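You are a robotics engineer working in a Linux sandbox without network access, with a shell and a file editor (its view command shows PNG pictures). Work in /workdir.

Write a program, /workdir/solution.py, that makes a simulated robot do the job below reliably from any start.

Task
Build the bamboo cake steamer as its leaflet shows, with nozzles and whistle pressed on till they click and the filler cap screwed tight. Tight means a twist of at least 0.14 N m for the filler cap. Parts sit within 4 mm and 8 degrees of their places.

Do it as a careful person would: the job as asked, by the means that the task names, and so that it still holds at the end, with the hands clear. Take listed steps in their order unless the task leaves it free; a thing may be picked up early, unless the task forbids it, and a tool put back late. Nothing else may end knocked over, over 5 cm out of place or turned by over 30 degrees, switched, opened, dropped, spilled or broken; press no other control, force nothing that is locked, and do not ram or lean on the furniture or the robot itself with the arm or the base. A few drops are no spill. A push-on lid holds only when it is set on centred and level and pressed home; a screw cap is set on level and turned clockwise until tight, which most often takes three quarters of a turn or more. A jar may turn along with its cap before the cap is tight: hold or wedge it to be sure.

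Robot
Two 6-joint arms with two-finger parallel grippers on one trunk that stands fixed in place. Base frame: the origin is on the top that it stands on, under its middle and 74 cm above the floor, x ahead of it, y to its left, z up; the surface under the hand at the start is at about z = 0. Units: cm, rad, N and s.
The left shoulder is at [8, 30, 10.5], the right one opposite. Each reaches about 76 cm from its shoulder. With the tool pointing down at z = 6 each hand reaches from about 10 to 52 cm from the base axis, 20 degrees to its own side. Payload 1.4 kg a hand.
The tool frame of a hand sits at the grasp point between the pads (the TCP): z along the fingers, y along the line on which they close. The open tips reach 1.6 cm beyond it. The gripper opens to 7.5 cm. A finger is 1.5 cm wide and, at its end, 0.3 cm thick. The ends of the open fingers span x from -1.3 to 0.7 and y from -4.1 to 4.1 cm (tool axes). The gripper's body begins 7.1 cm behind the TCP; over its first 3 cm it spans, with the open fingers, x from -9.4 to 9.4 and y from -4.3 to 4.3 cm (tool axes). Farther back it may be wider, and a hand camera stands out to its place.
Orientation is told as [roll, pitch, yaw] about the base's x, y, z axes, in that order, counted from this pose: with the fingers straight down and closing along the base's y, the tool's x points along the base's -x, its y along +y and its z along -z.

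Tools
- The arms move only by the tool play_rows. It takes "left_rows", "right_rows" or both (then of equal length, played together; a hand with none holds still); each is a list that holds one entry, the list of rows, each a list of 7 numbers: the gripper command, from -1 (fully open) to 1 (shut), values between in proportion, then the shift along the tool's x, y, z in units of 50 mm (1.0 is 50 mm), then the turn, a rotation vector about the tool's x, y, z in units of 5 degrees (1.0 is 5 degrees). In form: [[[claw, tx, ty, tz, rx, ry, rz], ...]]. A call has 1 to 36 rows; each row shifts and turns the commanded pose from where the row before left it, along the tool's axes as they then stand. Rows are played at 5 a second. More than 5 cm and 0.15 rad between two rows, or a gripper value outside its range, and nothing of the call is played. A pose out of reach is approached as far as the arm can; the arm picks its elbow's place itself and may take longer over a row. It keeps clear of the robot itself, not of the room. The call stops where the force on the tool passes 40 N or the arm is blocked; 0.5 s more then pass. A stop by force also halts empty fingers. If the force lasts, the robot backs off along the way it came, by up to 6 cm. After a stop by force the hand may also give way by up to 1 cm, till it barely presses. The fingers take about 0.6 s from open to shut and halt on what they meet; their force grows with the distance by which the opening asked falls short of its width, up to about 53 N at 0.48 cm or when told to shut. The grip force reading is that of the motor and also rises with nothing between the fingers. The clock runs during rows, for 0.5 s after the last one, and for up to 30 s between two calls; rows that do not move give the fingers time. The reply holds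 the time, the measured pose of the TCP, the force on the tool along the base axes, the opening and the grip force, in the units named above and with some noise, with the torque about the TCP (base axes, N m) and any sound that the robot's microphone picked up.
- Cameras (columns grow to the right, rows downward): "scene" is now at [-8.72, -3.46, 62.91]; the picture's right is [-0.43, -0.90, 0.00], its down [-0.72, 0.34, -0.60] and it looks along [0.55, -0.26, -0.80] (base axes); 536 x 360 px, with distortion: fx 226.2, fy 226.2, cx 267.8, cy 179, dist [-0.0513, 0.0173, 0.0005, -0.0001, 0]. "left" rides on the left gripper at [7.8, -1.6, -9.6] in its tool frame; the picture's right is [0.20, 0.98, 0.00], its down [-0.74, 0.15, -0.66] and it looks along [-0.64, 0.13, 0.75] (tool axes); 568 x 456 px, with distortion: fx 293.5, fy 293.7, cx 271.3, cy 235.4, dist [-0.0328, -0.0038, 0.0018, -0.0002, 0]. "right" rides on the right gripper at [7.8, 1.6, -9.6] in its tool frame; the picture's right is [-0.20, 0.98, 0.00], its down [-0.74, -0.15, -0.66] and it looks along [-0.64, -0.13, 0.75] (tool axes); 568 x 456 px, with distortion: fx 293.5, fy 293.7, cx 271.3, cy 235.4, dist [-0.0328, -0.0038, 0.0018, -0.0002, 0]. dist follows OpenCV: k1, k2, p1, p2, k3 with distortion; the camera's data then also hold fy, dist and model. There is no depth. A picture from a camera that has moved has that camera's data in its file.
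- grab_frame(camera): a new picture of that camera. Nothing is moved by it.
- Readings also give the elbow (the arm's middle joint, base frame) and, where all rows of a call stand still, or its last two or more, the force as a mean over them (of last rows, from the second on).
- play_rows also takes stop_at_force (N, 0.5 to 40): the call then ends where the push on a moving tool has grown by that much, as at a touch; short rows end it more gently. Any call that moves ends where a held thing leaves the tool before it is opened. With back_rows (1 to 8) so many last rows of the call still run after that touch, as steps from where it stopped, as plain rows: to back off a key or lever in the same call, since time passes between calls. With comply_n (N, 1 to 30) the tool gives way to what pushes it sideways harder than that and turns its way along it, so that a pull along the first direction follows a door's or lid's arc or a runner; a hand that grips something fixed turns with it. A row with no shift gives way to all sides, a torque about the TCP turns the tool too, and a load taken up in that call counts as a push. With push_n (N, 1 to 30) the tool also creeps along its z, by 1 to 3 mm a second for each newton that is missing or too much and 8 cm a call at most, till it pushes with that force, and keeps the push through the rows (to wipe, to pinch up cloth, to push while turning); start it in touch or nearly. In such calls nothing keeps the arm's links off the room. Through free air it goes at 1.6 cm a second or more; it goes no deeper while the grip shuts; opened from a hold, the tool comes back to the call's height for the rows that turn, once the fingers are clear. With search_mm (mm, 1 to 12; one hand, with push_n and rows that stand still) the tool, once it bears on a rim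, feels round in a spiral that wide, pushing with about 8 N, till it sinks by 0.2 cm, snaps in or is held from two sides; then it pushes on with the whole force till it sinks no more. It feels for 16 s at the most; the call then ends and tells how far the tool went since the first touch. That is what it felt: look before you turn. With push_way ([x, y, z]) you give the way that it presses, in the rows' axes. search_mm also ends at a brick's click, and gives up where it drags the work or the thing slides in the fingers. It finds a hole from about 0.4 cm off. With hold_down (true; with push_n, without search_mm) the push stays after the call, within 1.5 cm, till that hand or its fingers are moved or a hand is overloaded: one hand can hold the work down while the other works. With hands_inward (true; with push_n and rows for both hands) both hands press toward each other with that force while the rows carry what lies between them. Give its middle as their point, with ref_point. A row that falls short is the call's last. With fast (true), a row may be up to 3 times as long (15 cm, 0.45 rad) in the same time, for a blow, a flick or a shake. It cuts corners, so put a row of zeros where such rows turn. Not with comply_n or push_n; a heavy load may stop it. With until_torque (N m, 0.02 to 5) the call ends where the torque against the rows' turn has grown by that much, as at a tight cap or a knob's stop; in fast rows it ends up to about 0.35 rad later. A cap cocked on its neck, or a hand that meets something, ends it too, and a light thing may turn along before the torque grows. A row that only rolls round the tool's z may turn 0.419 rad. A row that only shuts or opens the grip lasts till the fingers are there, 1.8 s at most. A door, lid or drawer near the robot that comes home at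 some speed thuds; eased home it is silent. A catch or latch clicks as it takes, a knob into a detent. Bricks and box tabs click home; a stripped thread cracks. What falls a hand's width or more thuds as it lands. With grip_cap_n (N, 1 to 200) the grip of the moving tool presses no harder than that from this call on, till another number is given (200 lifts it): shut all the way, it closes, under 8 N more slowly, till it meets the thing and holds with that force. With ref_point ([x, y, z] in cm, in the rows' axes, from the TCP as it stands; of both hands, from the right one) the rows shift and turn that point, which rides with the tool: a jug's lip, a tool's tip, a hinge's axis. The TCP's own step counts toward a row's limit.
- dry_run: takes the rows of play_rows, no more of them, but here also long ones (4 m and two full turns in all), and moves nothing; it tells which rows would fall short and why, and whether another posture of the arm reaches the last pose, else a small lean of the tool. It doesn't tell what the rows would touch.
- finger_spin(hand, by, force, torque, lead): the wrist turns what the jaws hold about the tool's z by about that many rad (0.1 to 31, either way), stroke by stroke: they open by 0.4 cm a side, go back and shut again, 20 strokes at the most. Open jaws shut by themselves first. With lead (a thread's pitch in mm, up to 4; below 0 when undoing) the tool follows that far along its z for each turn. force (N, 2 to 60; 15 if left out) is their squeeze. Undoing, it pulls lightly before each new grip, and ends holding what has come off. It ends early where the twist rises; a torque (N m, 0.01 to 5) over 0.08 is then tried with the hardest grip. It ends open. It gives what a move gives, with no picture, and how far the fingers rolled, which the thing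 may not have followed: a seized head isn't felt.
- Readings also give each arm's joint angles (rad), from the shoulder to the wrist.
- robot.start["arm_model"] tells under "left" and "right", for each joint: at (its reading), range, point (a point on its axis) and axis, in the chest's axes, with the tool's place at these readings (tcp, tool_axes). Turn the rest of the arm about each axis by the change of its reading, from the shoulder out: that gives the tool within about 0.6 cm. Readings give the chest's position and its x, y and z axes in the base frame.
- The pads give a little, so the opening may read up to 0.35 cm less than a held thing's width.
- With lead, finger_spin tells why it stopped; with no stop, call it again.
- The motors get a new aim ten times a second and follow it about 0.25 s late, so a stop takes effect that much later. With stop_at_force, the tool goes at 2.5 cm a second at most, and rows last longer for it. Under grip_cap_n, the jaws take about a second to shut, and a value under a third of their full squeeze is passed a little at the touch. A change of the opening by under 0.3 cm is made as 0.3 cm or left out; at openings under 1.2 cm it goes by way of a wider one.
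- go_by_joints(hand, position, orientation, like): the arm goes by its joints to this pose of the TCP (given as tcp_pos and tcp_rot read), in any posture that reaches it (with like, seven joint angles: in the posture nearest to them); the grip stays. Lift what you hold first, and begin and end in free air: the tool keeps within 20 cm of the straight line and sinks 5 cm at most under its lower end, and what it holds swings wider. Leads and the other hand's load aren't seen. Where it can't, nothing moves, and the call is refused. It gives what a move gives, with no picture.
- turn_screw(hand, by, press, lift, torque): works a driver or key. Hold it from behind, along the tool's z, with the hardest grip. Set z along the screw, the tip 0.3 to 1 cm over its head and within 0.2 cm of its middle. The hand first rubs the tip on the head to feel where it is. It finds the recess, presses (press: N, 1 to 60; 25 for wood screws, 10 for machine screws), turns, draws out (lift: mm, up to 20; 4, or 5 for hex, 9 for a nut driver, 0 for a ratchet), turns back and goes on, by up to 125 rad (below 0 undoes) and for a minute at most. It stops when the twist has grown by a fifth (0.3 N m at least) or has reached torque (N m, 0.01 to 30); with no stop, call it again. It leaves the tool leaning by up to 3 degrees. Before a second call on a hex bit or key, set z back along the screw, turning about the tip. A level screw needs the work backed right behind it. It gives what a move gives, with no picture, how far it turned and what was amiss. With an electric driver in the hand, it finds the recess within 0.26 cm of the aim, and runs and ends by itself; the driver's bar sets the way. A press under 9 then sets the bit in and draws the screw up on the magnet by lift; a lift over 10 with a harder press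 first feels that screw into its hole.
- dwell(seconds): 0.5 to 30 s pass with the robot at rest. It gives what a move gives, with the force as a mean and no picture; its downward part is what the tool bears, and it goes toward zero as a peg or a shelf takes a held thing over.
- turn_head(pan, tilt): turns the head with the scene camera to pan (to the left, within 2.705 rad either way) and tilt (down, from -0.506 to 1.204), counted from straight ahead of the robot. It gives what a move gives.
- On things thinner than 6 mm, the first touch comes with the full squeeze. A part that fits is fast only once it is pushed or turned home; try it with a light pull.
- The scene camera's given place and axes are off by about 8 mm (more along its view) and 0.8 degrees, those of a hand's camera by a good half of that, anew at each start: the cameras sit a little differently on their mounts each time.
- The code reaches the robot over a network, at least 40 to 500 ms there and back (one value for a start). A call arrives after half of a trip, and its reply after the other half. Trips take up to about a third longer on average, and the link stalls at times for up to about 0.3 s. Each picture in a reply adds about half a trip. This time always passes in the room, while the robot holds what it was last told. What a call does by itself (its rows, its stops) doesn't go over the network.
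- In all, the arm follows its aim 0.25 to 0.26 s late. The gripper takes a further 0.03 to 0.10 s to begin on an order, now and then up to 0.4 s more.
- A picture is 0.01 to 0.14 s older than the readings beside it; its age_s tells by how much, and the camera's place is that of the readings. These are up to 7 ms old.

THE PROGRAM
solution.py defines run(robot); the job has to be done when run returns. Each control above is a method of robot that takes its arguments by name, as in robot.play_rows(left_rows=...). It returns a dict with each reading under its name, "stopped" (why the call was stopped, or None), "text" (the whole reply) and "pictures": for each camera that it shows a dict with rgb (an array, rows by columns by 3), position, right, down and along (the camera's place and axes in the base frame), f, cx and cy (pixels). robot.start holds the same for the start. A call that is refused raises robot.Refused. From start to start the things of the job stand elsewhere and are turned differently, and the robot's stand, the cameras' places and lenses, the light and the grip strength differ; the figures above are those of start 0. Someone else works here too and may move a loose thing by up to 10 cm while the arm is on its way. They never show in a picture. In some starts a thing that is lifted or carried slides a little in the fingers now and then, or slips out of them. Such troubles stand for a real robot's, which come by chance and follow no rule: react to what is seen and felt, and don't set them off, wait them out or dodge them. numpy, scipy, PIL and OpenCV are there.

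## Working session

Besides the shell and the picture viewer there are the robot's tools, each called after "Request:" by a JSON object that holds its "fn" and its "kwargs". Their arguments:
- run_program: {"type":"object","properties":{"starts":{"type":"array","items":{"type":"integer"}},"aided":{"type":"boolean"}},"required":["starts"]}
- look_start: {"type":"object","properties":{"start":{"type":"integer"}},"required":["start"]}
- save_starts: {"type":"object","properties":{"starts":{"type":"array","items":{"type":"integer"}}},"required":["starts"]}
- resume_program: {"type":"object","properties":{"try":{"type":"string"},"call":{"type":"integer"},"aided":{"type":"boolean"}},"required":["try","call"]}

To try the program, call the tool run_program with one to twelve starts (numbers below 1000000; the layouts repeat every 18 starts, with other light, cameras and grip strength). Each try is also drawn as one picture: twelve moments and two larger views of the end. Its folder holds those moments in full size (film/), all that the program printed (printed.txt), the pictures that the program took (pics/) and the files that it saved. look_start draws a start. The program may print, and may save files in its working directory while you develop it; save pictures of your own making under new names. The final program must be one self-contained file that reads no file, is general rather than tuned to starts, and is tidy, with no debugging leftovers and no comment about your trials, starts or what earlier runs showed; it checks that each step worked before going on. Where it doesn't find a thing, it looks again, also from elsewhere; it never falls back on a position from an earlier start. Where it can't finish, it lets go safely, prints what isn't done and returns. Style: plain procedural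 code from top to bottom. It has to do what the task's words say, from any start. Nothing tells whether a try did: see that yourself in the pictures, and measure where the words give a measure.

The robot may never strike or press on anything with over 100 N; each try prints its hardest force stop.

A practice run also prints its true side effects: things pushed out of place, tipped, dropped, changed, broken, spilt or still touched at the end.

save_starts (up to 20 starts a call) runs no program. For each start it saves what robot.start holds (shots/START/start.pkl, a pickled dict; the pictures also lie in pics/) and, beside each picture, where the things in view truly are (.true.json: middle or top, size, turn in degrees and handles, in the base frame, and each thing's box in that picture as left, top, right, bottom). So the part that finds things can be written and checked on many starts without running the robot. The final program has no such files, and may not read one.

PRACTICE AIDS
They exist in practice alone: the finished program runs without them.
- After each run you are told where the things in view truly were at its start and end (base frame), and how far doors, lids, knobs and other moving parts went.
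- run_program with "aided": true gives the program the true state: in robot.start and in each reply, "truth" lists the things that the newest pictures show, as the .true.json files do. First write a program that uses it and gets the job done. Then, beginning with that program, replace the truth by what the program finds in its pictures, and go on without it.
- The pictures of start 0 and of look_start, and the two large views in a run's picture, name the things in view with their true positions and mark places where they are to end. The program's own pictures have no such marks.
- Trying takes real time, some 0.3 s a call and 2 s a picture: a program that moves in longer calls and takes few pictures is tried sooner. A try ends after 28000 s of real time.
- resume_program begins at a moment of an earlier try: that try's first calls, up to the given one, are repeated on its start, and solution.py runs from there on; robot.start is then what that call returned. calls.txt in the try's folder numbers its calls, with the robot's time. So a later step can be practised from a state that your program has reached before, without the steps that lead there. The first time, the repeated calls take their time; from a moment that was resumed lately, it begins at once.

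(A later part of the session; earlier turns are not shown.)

View /workdir/runs/013_start3/film.png

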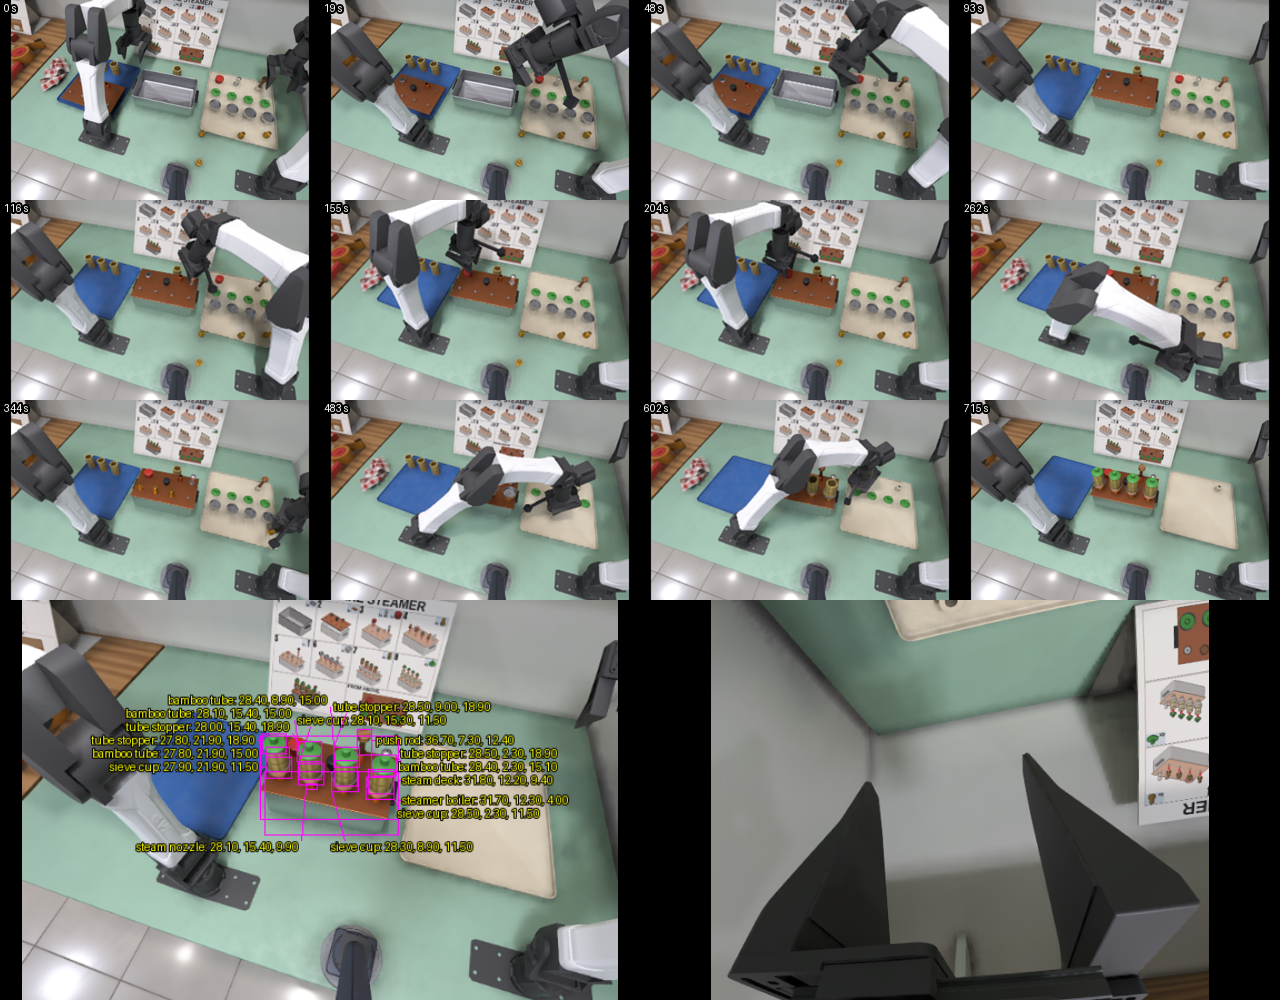

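```bash
cd /workdir
git init -q 2>/dev/null; printf 'runs/\nshots/\nv/\nstart*/\n*.pkl\n' > .gitignore; git add -A >/dev/null; git commit -qm "first full success" ; grep -E "LOOK" runs/013_start1/out.txt | grep -E "\?tub17:[1-9]" | sed -E 's/.*(#[0-9]+) LOOK ([a-z]+).*\?tub17:([0-9]+).*/\1\2:\3/' | paste -sd' '; grep -B6 SETBACK runs/013_start1/out.txt | grep -v truth | sed -n '8,22p' | cut -c1-250;  sed -n '/call 167/,$p' runs/013_start8/out.txt | grep -B3 SETBACK | grep -v truth | cut -c1-250
```

```text
#4scene:35 #6scene:36 #9left:17 #11left:24 #13left:16 #31left:13 #43left:16 #134left:7 #136left:14 #145left:14 #241left:14 #243left:12 #250left:13 #307left:20 #309left:21 #316left:22
       trail [ 0.27  0.11 -0.12] [ 0.53 -0.32  0.04] tool (18.61 -15.99 16.86 y31 l174.5) 
  #445 LOOK right sto14:71/0 sto18:69/0 sto6:67/0 ?tub17:0 lost: ['tub17']
  #446 t875 play r n12  [-2.07, -16.46, 14.78] F [-0.3, -0.1, -0.7] M [0.0, -0.01, 0.01] o 7.49 g 0.1 stopped in row 9 (right hand): the arm was blocked {'the right forearm leant on something, up to 22 N': '', 'stops so far': 1}
       trail [0. 0. 0.] [0. 0. 0.] tool (-0.63 -17.82 14.21 y40 l175.9) 
  SETBACK the arm was stopped on its way
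--
  #498 t989 play r n14  [21.47, -22.49, 13.52] F [0.8, 0.1, 0.5] M [-0.02, 0.01, -0.01] o 7.49 g 0.0  {'stops so far': 1}
       trail [ 0.02 -0.09  0.14] [ 0.05 -0.12 -0.12] tool (20.94 -23.03 13.14 y96 l154.9) 
  #499 LOOK right sto10:80/1 sto18:65/0 sto6:52/0 ?tub17:0 lost: ['tub17']
  #500 t990 play r n17  [22.28, -22.58, 19.45] F [-0.4, 0.2, -2.1] M [-0.02, 0.02, -0.01] o 7.49 g 0.1  {'right hand out of reach, approached as far as the arm can': 'row 3 (row 3: joint 4 at its end (1 is at the shoulder); short by 0.8 cm and 0.0 ra
       trail [18.76 -7.18  2.02] [19.43 -9.25 18.75] tool (21.65 -23.11 18.97 y96 l152.8) 
  SETBACK the arm fell short of its goal
--
  #561 LOOK scene dec1:65/3 cup12:61/0 cup16:60/2 cup8:78/0 cup20:58/2 tub5:78/0 tub13:76/0 tub9:80/0 sto6:61/0 sto18:57/0 sto10:63/0 cap2:63/0 sto14:61/0 rod3:47/0 whi4:0/0 ?tub17:0 lost: ['tub17']
  #562 t1122 play r n11  [18.93, -28.76, 17.43] F [0.1, -0.3, 0.3] M [0.04, -0.02, 0.04] o 7.49 g 0.0  {'stops so far': 1}
 LINE UP
  #173 t385 play r n27  [29.44, -18.46, 14.85] F [4.0, -4.7, -1.8] M [-0.14, -0.11, -0.06] o 1.44 g 53.0  
       trail [ 1.09 -1.46  0.01] [-4.35 -3.66 -0.88] tool (28.56 -18.83 14.51 y36 l158.9) held (29.04 -18.90 11.11 y146 l5.7)
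  SETBACK the arm fell short of its goal
LINE UP
 #174 t391 play r n28  [7.09, -66.34, 4.02] F [0.6, 1.4, 14.0] M [-0.02, -0.16, 0.03] o 1.44 g 53.4  
      trail [-1.11  1.64 -1.87] [3.86 3.43 0.89] tool (7.91 -66.03 3.36 y-83 l163.8) held (7.75 -66.14 -0.07 y27 l5.0)
 SETBACK the arm fell short of its goal
--
       trail [ 0.05 -0.19 -0.11] [-0.02  0.42 -0.32] tool (40.56 -15.92 14.47 y27 l160.4) held (40.87 -15.74 11.04 y107 l0.4)
  #192 LOOK right noz11:62/1 tub9:87/2 tub13:86/0 ?dec1:0 lost: ['dec1']
  SETBACK the steamer is not where it wasbash: git: command not found
bash: git: command not found
```

```bash
cd /workdir && ls -la . src dev runs && wc -l src/*.py
```

```text
.:
total 132
drwxr-xr-x  9 agent agent  4096 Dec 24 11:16 .
drwxr-xr-x 22 root  root   4096 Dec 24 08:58 ..
-rw-r--r--  1 agent agent    30 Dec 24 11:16 .gitignore
-rwxr-xr-x  1 agent agent   264 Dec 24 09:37 build.sh
drwxr-xr-x  2 agent agent  4096 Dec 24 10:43 dev
drwxr-xr-x  2 agent agent  4096 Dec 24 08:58 pics
drwxr-xr-x 21 agent agent  4096 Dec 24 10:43 runs
drwxr-xr-x 20 agent agent  4096 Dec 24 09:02 shots
-rw-r--r--  1 agent agent 76332 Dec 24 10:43 solution.py
drwxr-xr-x  2 agent agent  4096 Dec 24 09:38 src
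drwxr-xr-x  3 agent agent  4096 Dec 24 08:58 start0
-rw-r--r--  1 agent agent   687 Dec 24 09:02 tr.py
drwxr-xr-x  2 agent agent  4096 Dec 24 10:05 v

dev:
total 275028
drwxr-xr-x 2 agent agent      4096 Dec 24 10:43 .
drwxr-xr-x 9 agent agent      4096 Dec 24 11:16 ..
-rw-r--r-- 1 agent agent 281497546 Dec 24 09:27 ba.pkl
-rw-r--r-- 1 agent agent      8432 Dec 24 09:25 ba.py
-rw-r--r-- 1 agent agent      1890 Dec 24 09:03 base0.py
-rw-r--r-- 1 agent agent      2309 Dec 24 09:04 e1.py
-rw-r--r-- 1 agent agent      2654 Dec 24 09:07 e2.py
-rw-r--r-- 1 agent agent      2574 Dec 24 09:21 e3.py
-rw-r--r-- 1 agent agent       552 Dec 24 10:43 ed.py
-rw-r--r-- 1 agent agent      1668 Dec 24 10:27 fake.py
-rw-r--r-- 1 agent agent      1962 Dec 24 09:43 lib.py
-rw-r--r-- 1 agent agent       704 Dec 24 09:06 mont.py
-rw-r--r-- 1 agent agent      1667 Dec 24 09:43 ov.py
-rwxr-xr-x 1 agent agent       487 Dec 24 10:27 s.sh
-rw-r--r-- 1 agent agent      1185 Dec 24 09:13 t1.py
-rw-r--r-- 1 agent agent       513 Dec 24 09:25 t2.py
-rw-r--r-- 1 agent agent      2355 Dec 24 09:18 t3.py
-rw-r--r-- 1 agent agent      3045 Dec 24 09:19 t4.py
-rw-r--r-- 1 agent agent      2081 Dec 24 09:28 t5.py
-rw-r--r-- 1 agent agent      1629 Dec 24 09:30 t6.py
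-rw-r--r-- 1 agent agent      1794 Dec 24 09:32 t7.py
-rw-r--r-- 1 agent agent      1069 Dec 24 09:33 t8.py
-rw-r--r-- 1 agent agent       964 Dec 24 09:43 t9.py
-rw-r--r-- 1 agent agent      6597 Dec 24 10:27 trace.py
-rw-r--r-- 1 agent agent      4903 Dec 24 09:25 vis0.py
-rw-r--r-- 1 agent agent       701 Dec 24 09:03 ws.py
-rw-r--r-- 1 agent agent       113 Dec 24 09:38 x1.py
-rw-r--r-- 1 agent agent      1024 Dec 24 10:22 x2.py

runs:
total 92
drwxr-xr-x 21 agent agent  4096 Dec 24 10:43 .
drwxr-xr-x  9 agent agent  4096 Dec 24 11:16 ..
drwxr-xr-x  3 agent agent  4096 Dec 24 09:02 002_start3
drwxr-xr-x  4 agent agent  4096 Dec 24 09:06 003_start3
drwxr-xr-x  4 agent agent  4096 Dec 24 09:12 004_start1
drwxr-xr-x  4 agent agent  4096 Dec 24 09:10 004_start3
drwxr-xr-x  4 agent agent  4096 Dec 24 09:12 004_start7
drwxr-xr-x  4 agent agent  4096 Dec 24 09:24 005_start3
drwxr-xr-x  3 agent agent  4096 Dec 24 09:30 006_start3
drwxr-xr-x  4 agent agent  4096 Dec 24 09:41 007_start3
drwxr-xr-x  4 agent agent  4096 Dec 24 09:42 007_start7
drwxr-xr-x  4 agent agent  4096 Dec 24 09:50 008_start3
drwxr-xr-x  4 agent agent  4096 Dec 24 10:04 008_start7
drwxr-xr-x  4 agent agent  4096 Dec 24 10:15 009_start3
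drwxr-xr-x  4 agent agent  4096 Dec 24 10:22 010_start3
drwxr-xr-x  4 agent agent  4096 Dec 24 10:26 011_start3
drwxr-xr-x  4 agent agent  4096 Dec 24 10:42 012_start1
drwxr-xr-x  4 agent agent  4096 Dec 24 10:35 012_start3
drwxr-xr-x  4 agent agent 12288 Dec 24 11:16 013_start1
drwxr-xr-x  4 agent agent  4096 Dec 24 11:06 013_start3
drwxr-xr-x  4 agent agent  4096 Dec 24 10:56 013_start8

src:
total 96
drwxr-xr-x 2 agent agent  4096 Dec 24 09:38 .
drwxr-xr-x 9 agent agent  4096 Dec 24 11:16 ..
-rw-r--r-- 1 agent agent  5288 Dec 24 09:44 a_geometry.py
-rw-r--r-- 1 agent agent  8699 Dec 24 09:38 b_shapes.py
-rw-r--r-- 1 agent agent  6074 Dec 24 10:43 c_estimate.py
-rw-r--r-- 1 agent agent 12426 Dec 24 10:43 d_vision.py
-rw-r--r-- 1 agent agent  8505 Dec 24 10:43 e_search.py
-rw-r--r-- 1 agent agent  9812 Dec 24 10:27 f_motion.py
-rw-r--r-- 1 agent agent 11309 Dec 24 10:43 g_handling.py
-rw-r--r-- 1 agent agent  7622 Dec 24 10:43 h_job.py
  149 src/a_geometry.py
  170 src/b_shapes.py
  144 src/c_estimate.py
  253 src/d_vision.py
  174 src/e_search.py
  212 src/f_motion.py
  260 src/g_handling.py
  173 src/h_job.py
 1535 total
```

```bash
cd /workdir && cat src/a_*.py src/b_*.py src/c_*.py
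```

```text
"""Builds the bamboo cake steamer in the order of its leaflet.

Lengths are in cm, angles in rad, forces in N. A pose is a 4 x 4 matrix.
"""
import itertools
from types import SimpleNamespace as Record

import cv2
import numpy as np
from scipy.optimize import linear_sum_assignment
from scipy.spatial import ConvexHull
from scipy.spatial.transform import Rotation


# ---------------------------------------------------------------- poses

DEG = np.pi / 180
UP = np.array([0.0, 0.0, 1.0])


def turn(vector):
    vector = np.array(vector, float)
    return Rotation.from_rotvec(vector.reshape(-1, 3)).as_matrix().reshape(vector.shape + (3,))


def turn_vector(axes):
    return Rotation.from_matrix(axes).as_rotvec()


def pose_of(position=(0, 0, 0), axes=np.eye(3)):
    position, axes = np.asarray(position, float), np.asarray(axes, float)
    pose = np.zeros(np.broadcast_shapes(position.shape[:-1], axes.shape[:-2]) + (4, 4))
    pose[..., :3, :3], pose[..., :3, 3], pose[..., 3, 3] = axes, position, 1
    return pose


def upright(position, yaw=0.0):
    return pose_of(position, turn(np.multiply.outer(yaw, UP)))


def inverse(pose):
    return np.linalg.inv(pose)


def apply(pose, points):
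    return np.atleast_2d(points) @ np.swapaxes(pose[..., :3, :3], -1, -2) + pose[..., None, :3, 3]


def nudged(pose, step):
    """The pose shifted by step[:3] and turned about its own origin by step[3:]."""
    return pose_of(pose[:3, 3] + step[:3], turn(step[3:]) @ pose[:3, :3])


def step_between(start, end):
    return np.r_[end[:3, 3] - start[:3, 3], turn_vector(end[:3, :3] @ start[:3, :3].T)]


def raised(pose, height):
    return pose_of(UP * height) @ pose


def yaw_of(pose):
    return np.arctan2(-pose[..., 0, 1], pose[..., 1, 1])


def lean_of(pose):
    return np.arccos(np.clip(pose[2, 2], -1, 1))


def wrapped(angle):
    return (angle + np.pi) % (2 * np.pi) - np.pi


def length(vectors):
    return np.linalg.norm(vectors, axis=-1)


def unit(vectors):
    return vectors / (length(vectors)[..., None] + 1e-12)


def lever(offset):
    """Turns a small step of a body into the step of a point that lies at this offset."""
    matrix = np.eye(6)
    matrix[:3, 3:] = np.cross(np.eye(3), offset).T
    return matrix


# ---------------------------------------------------------------- the arms
# Joint angles count from the posture with the upper arm upright and the fingers down.

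HANDS = ("left", "right")
ARM_FOOT = {"left": np.array([6.0, 30.0, 0.0]), "right": np.array([6.0, -30.0, 0.0])}
FINGERS_DOWN = np.diag([-1.0, 1.0, -1.0])
JOINT_AXES = np.array([[0, 0, 1], [0, 1, 0], [0, 1, 0], [0, 1, 0], [1, 0, 0], [0, 0, 1]], float)
LINKS = np.array([[2, 0, 10.5], [0, 0, 26.4], [24.5, 0, 6], [0, 0, -7.4], [0, 0, 0], [-4.4, 0, -16.625]])
JOINT_LOW = np.array([-2.58, -1.535, -1.535, -3.1, -1.535, -2.059])
JOINT_HIGH = np.array([2.58, 2.059, 1.483, -0.035, 1.535, 2.059])
LINK_WEIGHTS = np.array([0.0, 12.0, 9.0, 4.0, 3.5, 6.0])


def tool_axes(yaw, tilt):
    """Fingers that close level, leaning by tilt from straight down toward the heading yaw."""
    return turn(np.multiply.outer(yaw, UP)) @ turn(np.multiply.outer(tilt, [0, -1, 0])) @ FINGERS_DOWN


def arm_chain(joints):
    """Tool pose, joint positions (and the TCP) and joint axes, all from the arm's foot."""
    axes, position = np.eye(3), np.zeros(joints.shape[:-1] + (3,))
    points, directions = [position], []
    for i in range(6):
        axes = axes @ turn(np.multiply.outer(joints[..., i], JOINT_AXES[i]))
        position = position + axes @ LINKS[i]
        points.append(position)
        directions.append(axes @ JOINT_AXES[i])
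    return pose_of(position, axes @ FINGERS_DOWN), np.stack(points, -2), np.stack(directions, -2)


def arm_joints(pose):
    """Joint angles for a tool pose given from the arm's foot, and how much reach is left."""
    axes = pose[..., :3, :3] @ FINGERS_DOWN
    wrist = pose[..., :3, 3] - axes @ LINKS[5]
    swing = np.arctan2(wrist[..., 1], wrist[..., 0])
    local = turn(np.multiply.outer(-swing, UP)) @ axes
    pitch = np.arctan2(local[..., 0, 2], local[..., 2, 2])
    sway = -np.arcsin(np.clip(local[..., 1, 2], -1, 1))
    roll = np.arctan2(local[..., 1, 0], local[..., 1, 1])
    out = length(wrist[..., :2]) - LINKS[3, 2] * np.sin(pitch) - LINKS[0, 0]
    high = wrist[..., 2] - LINKS[3, 2] * np.cos(pitch) - LINKS[0, 2]
    span, upper, fore = np.hypot(out, high), length(LINKS[1]), length(LINKS[2])
    bend = np.arccos(np.clip((span**2 - upper**2 - fore**2) / (2 * upper * fore), -1, 1))
    shoulder = np.arctan2(out, high) - np.arctan2(fore * np.sin(bend), upper + fore * np.cos(bend))
    elbow = bend - np.arctan2(LINKS[2, 0], LINKS[2, 2])
    return np.stack([swing, shoulder, elbow, pitch - shoulder - elbow, sway, roll], -1), upper + fore - span


def arm_jacobian(joints):
    _, points, directions = arm_chain(joints)
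    return np.vstack([np.cross(directions, points[6] - points[:6]).T, directions.T])


def gravity_torques(joints):
    """What the arm's own weight asks of each joint, in N m."""
    _, points, directions = arm_chain(joints)
    middles = (points[:-1] + points[1:]) / 2
    moments = [LINK_WEIGHTS[i:] @ np.cross(middles[i:] - points[i], -UP) for i in range(6)]
    return np.sum(directions * moments, axis=1) / 100


# ---------------------------------------------------------------- shapes
# A shape is made of turned pieces, convex blocks and straight edges. Its origin is at its foot.


def turned(profile, at=(0, 0, 0), marks=()):
    """A piece turned from a profile of (radius, height); marks are more rings to be seen on it."""
    profile = np.array(profile, float)
    rings = np.array([ring for ring in [*profile, *marks] if ring[0] > 0])
    return Record(profile=profile, at=np.array(at, float), rings=rings,
                  radius=profile[:, 0].max(), height=profile[:, 1].max())


def block(corners):
    """A convex piece, as the planes that bound it."""
    return np.unique(ConvexHull(corners).equations.round(4), axis=0)


def box(*spans):
    return block(list(itertools.product(*spans)))


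def straight_edges(segments, spacing):
    """Points along the segments, each followed by its direction."""
    rows = [np.zeros((0, 6))]
    for start, end in np.array(segments, float):
        count = int(length(end - start) / spacing) + 2
        points = start + (end - start) * np.linspace(0.1, 0.9, count)[:, None]
        rows.append(np.c_[points, np.tile(unit(end - start), (count, 1))])
    return np.vstack(rows)


def rectangle(x, y, z):
    corners = [(x, y, z), (-x, y, z), (-x, -y, z), (x, -y, z)]
    return list(zip(corners, corners[1:] + corners[:1]))


def shape(pieces=(), blocks=(), segments=(), spacing=0.6):
    edges = straight_edges(segments, spacing)
    return Record(pieces=pieces, blocks=blocks, edges=edges,
                  radius=max([piece.radius for piece in pieces] + list(length(edges[:, :2]))),
                  height=max([piece.height + piece.at[2] for piece in pieces] + list(edges[:, 2])))


def fingers_shape(opening):
    """Both fingers and the gripper's body, in the tool's frame."""
    tip, knuckle, root = (0.67, 0.24, 1.48), (0.74, 0.67, -1.29), (0.64, 2.31, -4.91)
    toe, heel, spine = (0.6, 0, 1.62), (-0.69, -0.06, 1.33), (-6.62, 0.28, -5.5)
    blade = [tip, knuckle, toe, heel, (0.74, 0, -1.29), (-3, 0, -1.29)]
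    wedge = [knuckle, root, spine, (0.74, 0, -1.29), (-3, 0, -1.29), (0.7, 0, -7), (0.7, 2.5, -7), (-7, 2.5, -7)]
    lines = [(tip, knuckle), (knuckle, root), ((0.67, 0.05, 1.5), (0.67, 0.2, 1.5))]
    if opening > 5:
        lines += [(toe, heel), (heel, spine)]
    blocks, segments = [box((-9.4, 1.0), (-4.3, 4.3), (-12, -6.3))], []
    for side in (-1, 1):
        blocks += [block((np.array(piece) + (0, opening / 2, 0)) * (1, side, 1)) for piece in (blade, wedge)]
        segments += list((np.array(lines) + (0, opening / 2, 0)) * (1, side, 1))
    return shape(blocks=blocks, segments=segments, spacing=0.3)


BOILER_SIZE = (12.5, 7.5, 8.0)
DECK_SIZE = (12.7, 7.7, 1.02)
DECK_SEAT = 7.2
TRAY_FLOOR = 0.4
KNOB_AT = (0.0, 1.2, DECK_SIZE[2])
NECK_AT = (-8.52, 4.0, DECK_SIZE[2])
HOLDER_AT = (5.02, 4.81, DECK_SIZE[2])
WHISTLE_AT = (10.02, 4.2, DECK_SIZE[2])
STUBS_AT = [(x, -3.61, DECK_SIZE[2]) for x in (-9.92, -3.31, 3.31, 9.92)]
HANDLE_EDGES = [((13.9, -3, 5.95), (13.9, 3, 5.95)), ((12.52, -3, 6.55), (12.52, 3, 6.55)),
                ((12.7, -2.95, 6.3), (13.7, -2.95, 6.3)), ((12.7, 2.95, 6.3), (13.7, 2.95, 6.3))]

SHAPES = {
    "boiler": shape(
        blocks=[box((-12.4, 12.4), (-7.4, 7.4), (0, 7.98))],
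        segments=rectangle(12.42, 7.42, 8.0) + HANDLE_EDGES + list(np.array(HANDLE_EDGES) * (-1, 1, 1))),
    "deck": shape(
        pieces=[turned([(0, 0), (0.41, 0), (0.41, 1.09), (0, 1.09)], at, [(0.18, 1.09)]) for at in STUBS_AT] + [
            turned([(0, 0), (0.33, 0), (0.33, 0.92), (0, 0.92)], WHISTLE_AT),
            turned([(0, 0), (1.29, 0), (1.29, 1.08), (0, 1.08)], NECK_AT, [(1.03, 1.08)]),
            turned([(0.66, 0), (1.01, 0), (1.01, 2.85), (0.66, 2.85)], HOLDER_AT),
            turned([(0, 0), (0.75, 0), (0.75, 1.4), (1.35, 1.4), (1.35, 3.03), (0, 3.2)], KNOB_AT)],
        blocks=[box((-12.7, 12.7), (-7.7, 7.7), (0.8, 1.0))],
        segments=rectangle(*DECK_SIZE)),
    "cap": shape([turned([(0, 0), (1.73, 0), (1.73, 1.29), (1.92, 1.29), (1.92, 2.28), (0, 2.3)])]),
    "whistle": shape([turned([(0, 0), (1.06, 0), (1.06, 1.15), (0.69, 1.15), (0.69, 3.7), (1.03, 3.7),
                              (1.03, 4.85), (0, 5.24)], marks=[(0.18, 5.24)])]),
    "nozzle": shape([turned([(0, 0), (1.17, 0), (1.17, 1.1), (0.79, 1.1), (0.79, 2.96), (0.61, 3.2), (0, 3.2)],
                            marks=[(0.22, 3.2)])]),
    "rod": shape([turned([(0, 0), (0.58, 0), (0.58, 7.02), (1.33, 7.02), (1.33, 8.03), (0, 8.2)])]),
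    "cup": shape([turned([(0, 0), (1.35, 0), (1.35, 1.78), (2.35, 1.78), (2.35, 3.1), (2.19, 3.1),
                          (2.19, 1.9), (0, 1.9)])]),
    "tube": shape([turned([(1.42, 0), (1.94, 0), (1.94, 6.19), (1.42, 6.19)])]),
    "stopper": shape([turned([(0, 0), (1.1, 0), (1.1, 1.05), (2.1, 1.07), (0.74, 1.59), (0.74, 2.88), (0, 3.1)])]),
}
ARM_BASE = Record(pieces=[turned([(0, 0), (5, 0), (5, 15), (0, 15)])], blocks=[box((-4.5, 4.5), (-11, 11), (0, 1))])
HEAD_POLE = shape([turned([(0, 0), (5.5, 0), (5.5, 5), (0, 5)]), turned([(0, 0), (3.5, 0), (3.5, 60), (0, 60)])])
ROBOT_FEET = [(HEAD_POLE, np.eye(4))] + [(ARM_BASE, pose_of(foot)) for foot in ARM_FOOT.values()]


def outline(form, eye):
    """Where a shape may show edges to an eye: points, each followed by the edge's direction."""
    rows = [form.edges]
    for piece in form.pieces:
        for radius, height in piece.rings:
            angle = np.linspace(0, 2 * np.pi, int(10 + 14 * radius), endpoint=False)
            cos, sin, zero = np.cos(angle), np.sin(angle), 0 * angle
            rows.append(np.c_[piece.at + np.c_[radius * cos, radius * sin, zero + height], -sin, cos, zero])
        way = eye - piece.at
        for (radius, low), (other, high) in zip(piece.profile, piece.profile[1:]):
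            if radius == other and high - low > 0.4:
                heights = low + (high - low) * np.linspace(0.12, 0.88, 3 + int(2 * (high - low)))
                for side in (-1, 1):
                    angle = np.arctan2(way[1], way[0]) + side * np.arccos(min(1, radius / (length(way[:2]) + 1e-6)))
                    foot = piece.at + (radius + 0.005) * np.array([np.cos(angle), np.sin(angle), 0])
                    rows.append(np.c_[foot + np.outer(heights, UP), np.tile(UP, (len(heights), 1))])
    return np.vstack(rows)


def behind_piece(piece, points, rays):
    """Which of the rays from these points run into a turned piece."""
    start = piece.profile
    widen, rise = (np.roll(start, -1, 0) - start).T
    rise = np.where(abs(rise) < 0.002, 0.002, rise)
    radius = start[:, 0] + widen / rise * (points[:, 2:] - start[:, 1])
    growth = widen / rise * rays[:, 2:]
    a = np.sum(rays[:, :2] ** 2, 1)[:, None] - growth**2 + 1e-12
    b = np.sum(points[:, :2] * rays[:, :2], 1)[:, None] - radius * growth
    square = b * b - a * (np.sum(points[:, :2] ** 2, 1)[:, None] - radius**2)
    hit = np.zeros(len(points), bool)
    for sign in (-1, 1):
        far = (sign * np.sqrt(np.maximum(square, 0)) - b) / a
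        share = (points[:, 2:] + far * rays[:, 2:] - start[:, 1]) / rise
        hit |= np.any((square > 0) & (far > 0.04) & (share >= 0) & (share <= 1), axis=1)
    return hit


def behind_block(planes, points, rays):
    gap, rate = points @ planes[:, :3].T + planes[:, 3], rays @ planes[:, :3].T + 1e-9
    enter = np.where(rate < 0, -gap / rate, 0.04).max(1)
    leave = np.where(rate > 0, -gap / rate, np.inf).min(1)
    return leave > enter


def hidden_by(form, pose, points, eye):
    """Which points a shape at this pose hides from the eye."""
    points, eye = apply(inverse(pose), points), apply(inverse(pose), eye)
    rays = unit(eye - points)
    hit = np.zeros(len(points), bool)
    for planes in form.blocks:
        hit |= behind_block(planes, points, rays) & behind_block(planes, eye + 0 * points, -rays)
    for piece in form.pieces:
        middle = piece.at + UP * piece.height / 2
        near = length(np.cross(middle - points, rays)) < np.hypot(piece.radius, piece.height / 2)
        near &= np.sum((middle - eye) * rays, 1) < 0
        if near.any():
            hit[near] |= behind_piece(piece, points[near] - piece.at, rays[near])
    return hit


def gap_to(form, pose, points):
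    """How far each point is from a shape at this pose."""
    points = apply(inverse(pose), points)
    gaps = [np.max(points @ planes[:, :3].T + planes[:, 3], axis=-1) for planes in form.blocks]
    for piece in form.pieces:
        local = points - piece.at
        gaps.append(np.maximum(length(local[..., :2]) - piece.radius,
                               abs(local[..., 2] - piece.height / 2) - piece.height / 2))
    return np.min(gaps, axis=0)


# ---------------------------------------------------------------- where everything is
# One Kalman filter holds the poses of the parts together with the errors of the arms and of
# the cameras' mounts. Each is a body: a pose in the frame of its parent (None is the bench).

PLAY = np.array([0.06] * 3 + [0.17 * DEG] * 3)
JOINT_ERRORS = [0.03] * 6 + [0.004, 0.004, 0.02, 0.02]


def doubt(across, height, lean, yaw):
    return np.array([across, across, height, lean * DEG, lean * DEG, yaw * DEG])


def add_body(job, kind, parent, pose, spread):
    first = len(job.covariance)
    body = Record(kind=kind, parent=parent, pose=pose, slot=slice(first, first + len(spread)),
                  slope=np.eye(6), errors=None, seat=None, lost=kind in SHAPES, seen=None, misses=0, troubles=0)
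    job.covariance = np.pad(job.covariance, (0, len(spread)))
    job.bodies.append(body)
    add_doubt(job, body, spread)
    return body


def add_doubt(job, body, spread):
    """Makes a body's pose less sure, by a spread along and about its own axes."""
    root = np.kron(np.eye(2), body.pose[:3, :3]) * spread if len(spread) == 6 else np.diag(spread)
    job.covariance[body.slot, body.slot] += root @ root.T


def locate(job, body):
    """A body's pose on the bench, and how that pose follows the filter's state."""
    if body is None:
        return np.eye(4), np.zeros((6, len(job.covariance)))
    base, slope = locate(job, body.parent)
    pose = base @ body.pose
    slope = lever(pose[:3, 3] - base[:3, 3]) @ slope
    slope[:, body.slot] += np.kron(np.eye(2), base[:3, :3]) @ body.slope
    return pose, slope


def where(body):
    return np.eye(4) if body is None else where(body.parent) @ body.pose


def put(job, body, parent, pose, spread):
    """Forgets all about a body and takes it to be at this pose on the bench, riding on parent."""
    body.parent, body.pose = parent, inverse(where(parent)) @ pose
    body.lost, body.misses = False, 0
    job.covariance[body.slot, :] = job.covariance[:, body.slot] = 0
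    add_doubt(job, body, spread)


def lose(job, part):
    """Gives a part's place up as unknown."""
    put(job, part, None, where(part), np.zeros(6))
    part.lost = True


def known(body):
    return body is None or not body.lost and known(body.parent)


def known_parts(job, but=()):
    return [part for part in job.parts if known(part) and not any(part is other for other in but)]


def correct(job, slope, offset, noise):
    """Takes in a measured offset from the predicted pose."""
    shared = job.covariance @ slope.T
    gain = shared @ np.linalg.inv(slope @ shared + noise)
    job.covariance -= gain @ shared.T
    job.covariance = (job.covariance + job.covariance.T) / 2
    change = gain @ offset
    for body in job.bodies:
        if body.errors is None:
            body.pose = nudged(body.pose, change[body.slot])
        else:
            body.errors = body.errors + change[body.slot]
    for arm in job.arms.values():
        set_wrist(arm)


def error_basis(joints):
    """How the joints' offsets and their sag under the arm's weight add to the angles read."""
    return np.hstack([np.eye(6), np.diag(gravity_torques(joints))[:, 1:5]])


def set_wrist(arm):
    basis = error_basis(arm.joints)
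    joints = arm.joints + basis @ arm.wrist.errors
    arm.wrist.pose, arm.wrist.slope = arm_chain(joints)[0], arm_jacobian(joints) @ basis


def take_reading(job, arm, reading):
    """Moves an arm to a new reading; its play is forgotten the more, the farther it went."""
    joints = arm_joints(pose_of(-ARM_FOOT[arm.hand]) @ reading)[0]
    kept = np.exp(-length(joints - arm.joints) / 0.5)
    arm.reading, arm.joints = reading, joints
    arm.tool.pose = nudged(np.eye(4), kept * step_between(np.eye(4), arm.tool.pose))
    job.covariance[arm.tool.slot, :] *= kept
    job.covariance[:, arm.tool.slot] *= kept
    add_doubt(job, arm.tool, PLAY * np.sqrt(1 - kept**2))
    set_wrist(arm)


def reading_for(arm, pose):
    """What the arm reads when its tool truly is at this pose."""
    joints = arm_joints(inverse(arm.foot.pose) @ pose @ inverse(arm.tool.pose))[0]
    joints = joints - error_basis(joints) @ arm.wrist.errors
    return pose_of(ARM_FOOT[arm.hand]) @ arm_chain(joints)[0]


def tool_reading(reply, hand):
    axes = Rotation.from_euler("xyz", reply[hand + "_tcp_rot"]).as_matrix() @ FINGERS_DOWN
    return pose_of(reply[hand + "_tcp_pos"], axes)


def camera_reading(picture):
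    axes = np.transpose([picture["right"], picture["down"], picture["along"]])
    return pose_of(picture["position"], Rotation.from_matrix(axes).as_matrix())


def new_job(robot):
    start = robot.start
    job = Record(robot=robot, covariance=np.zeros((0, 0)), bodies=[], arms={}, parts=[], cameras={}, overviews=[],
                 clicked=False, tight=False, chance=np.random.default_rng(0))
    for hand in HANDS:
        reading = tool_reading(start, hand)
        arm = job.arms[hand] = Record(hand=hand, command=reading, joints=np.zeros(6), claw=-1.0, held=None,
                                      opening=start[hand + "_opening"], force=np.zeros(3))
        arm.foot = add_body(job, "foot", None, pose_of(ARM_FOOT[hand]), doubt(0.8, 0.7, 0.8, 0.01))
        arm.wrist = add_body(job, "wrist", arm.foot, np.eye(4), JOINT_ERRORS)
        arm.wrist.errors = np.zeros(len(JOINT_ERRORS))
        arm.tool = add_body(job, "tool", arm.wrist, np.eye(4), PLAY)
        arm.mount = inverse(reading) @ camera_reading(start["pictures"][hand])
        job.cameras[hand] = add_body(job, "camera", arm.tool, arm.mount, doubt(0.45, 0.45, 0.5, 0.5))
        take_reading(job, arm, reading)
    job.head = add_body(job, "head", None, camera_reading(start["pictures"]["scene"]), np.zeros(6))
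    job.cameras["scene"] = add_body(job, "camera", job.head, np.eye(4), doubt(0.6, 1.0, 0.7, 0.7))
    for kind in ["boiler", "deck", "cap", "rod", "whistle"] + 4 * ["tube", "stopper", "nozzle", "cup"]:
        job.parts.append(add_body(job, kind, None, np.eye(4), np.zeros(6)))
    job.boiler, job.deck, job.cap = job.parts[:3]
    return job
```

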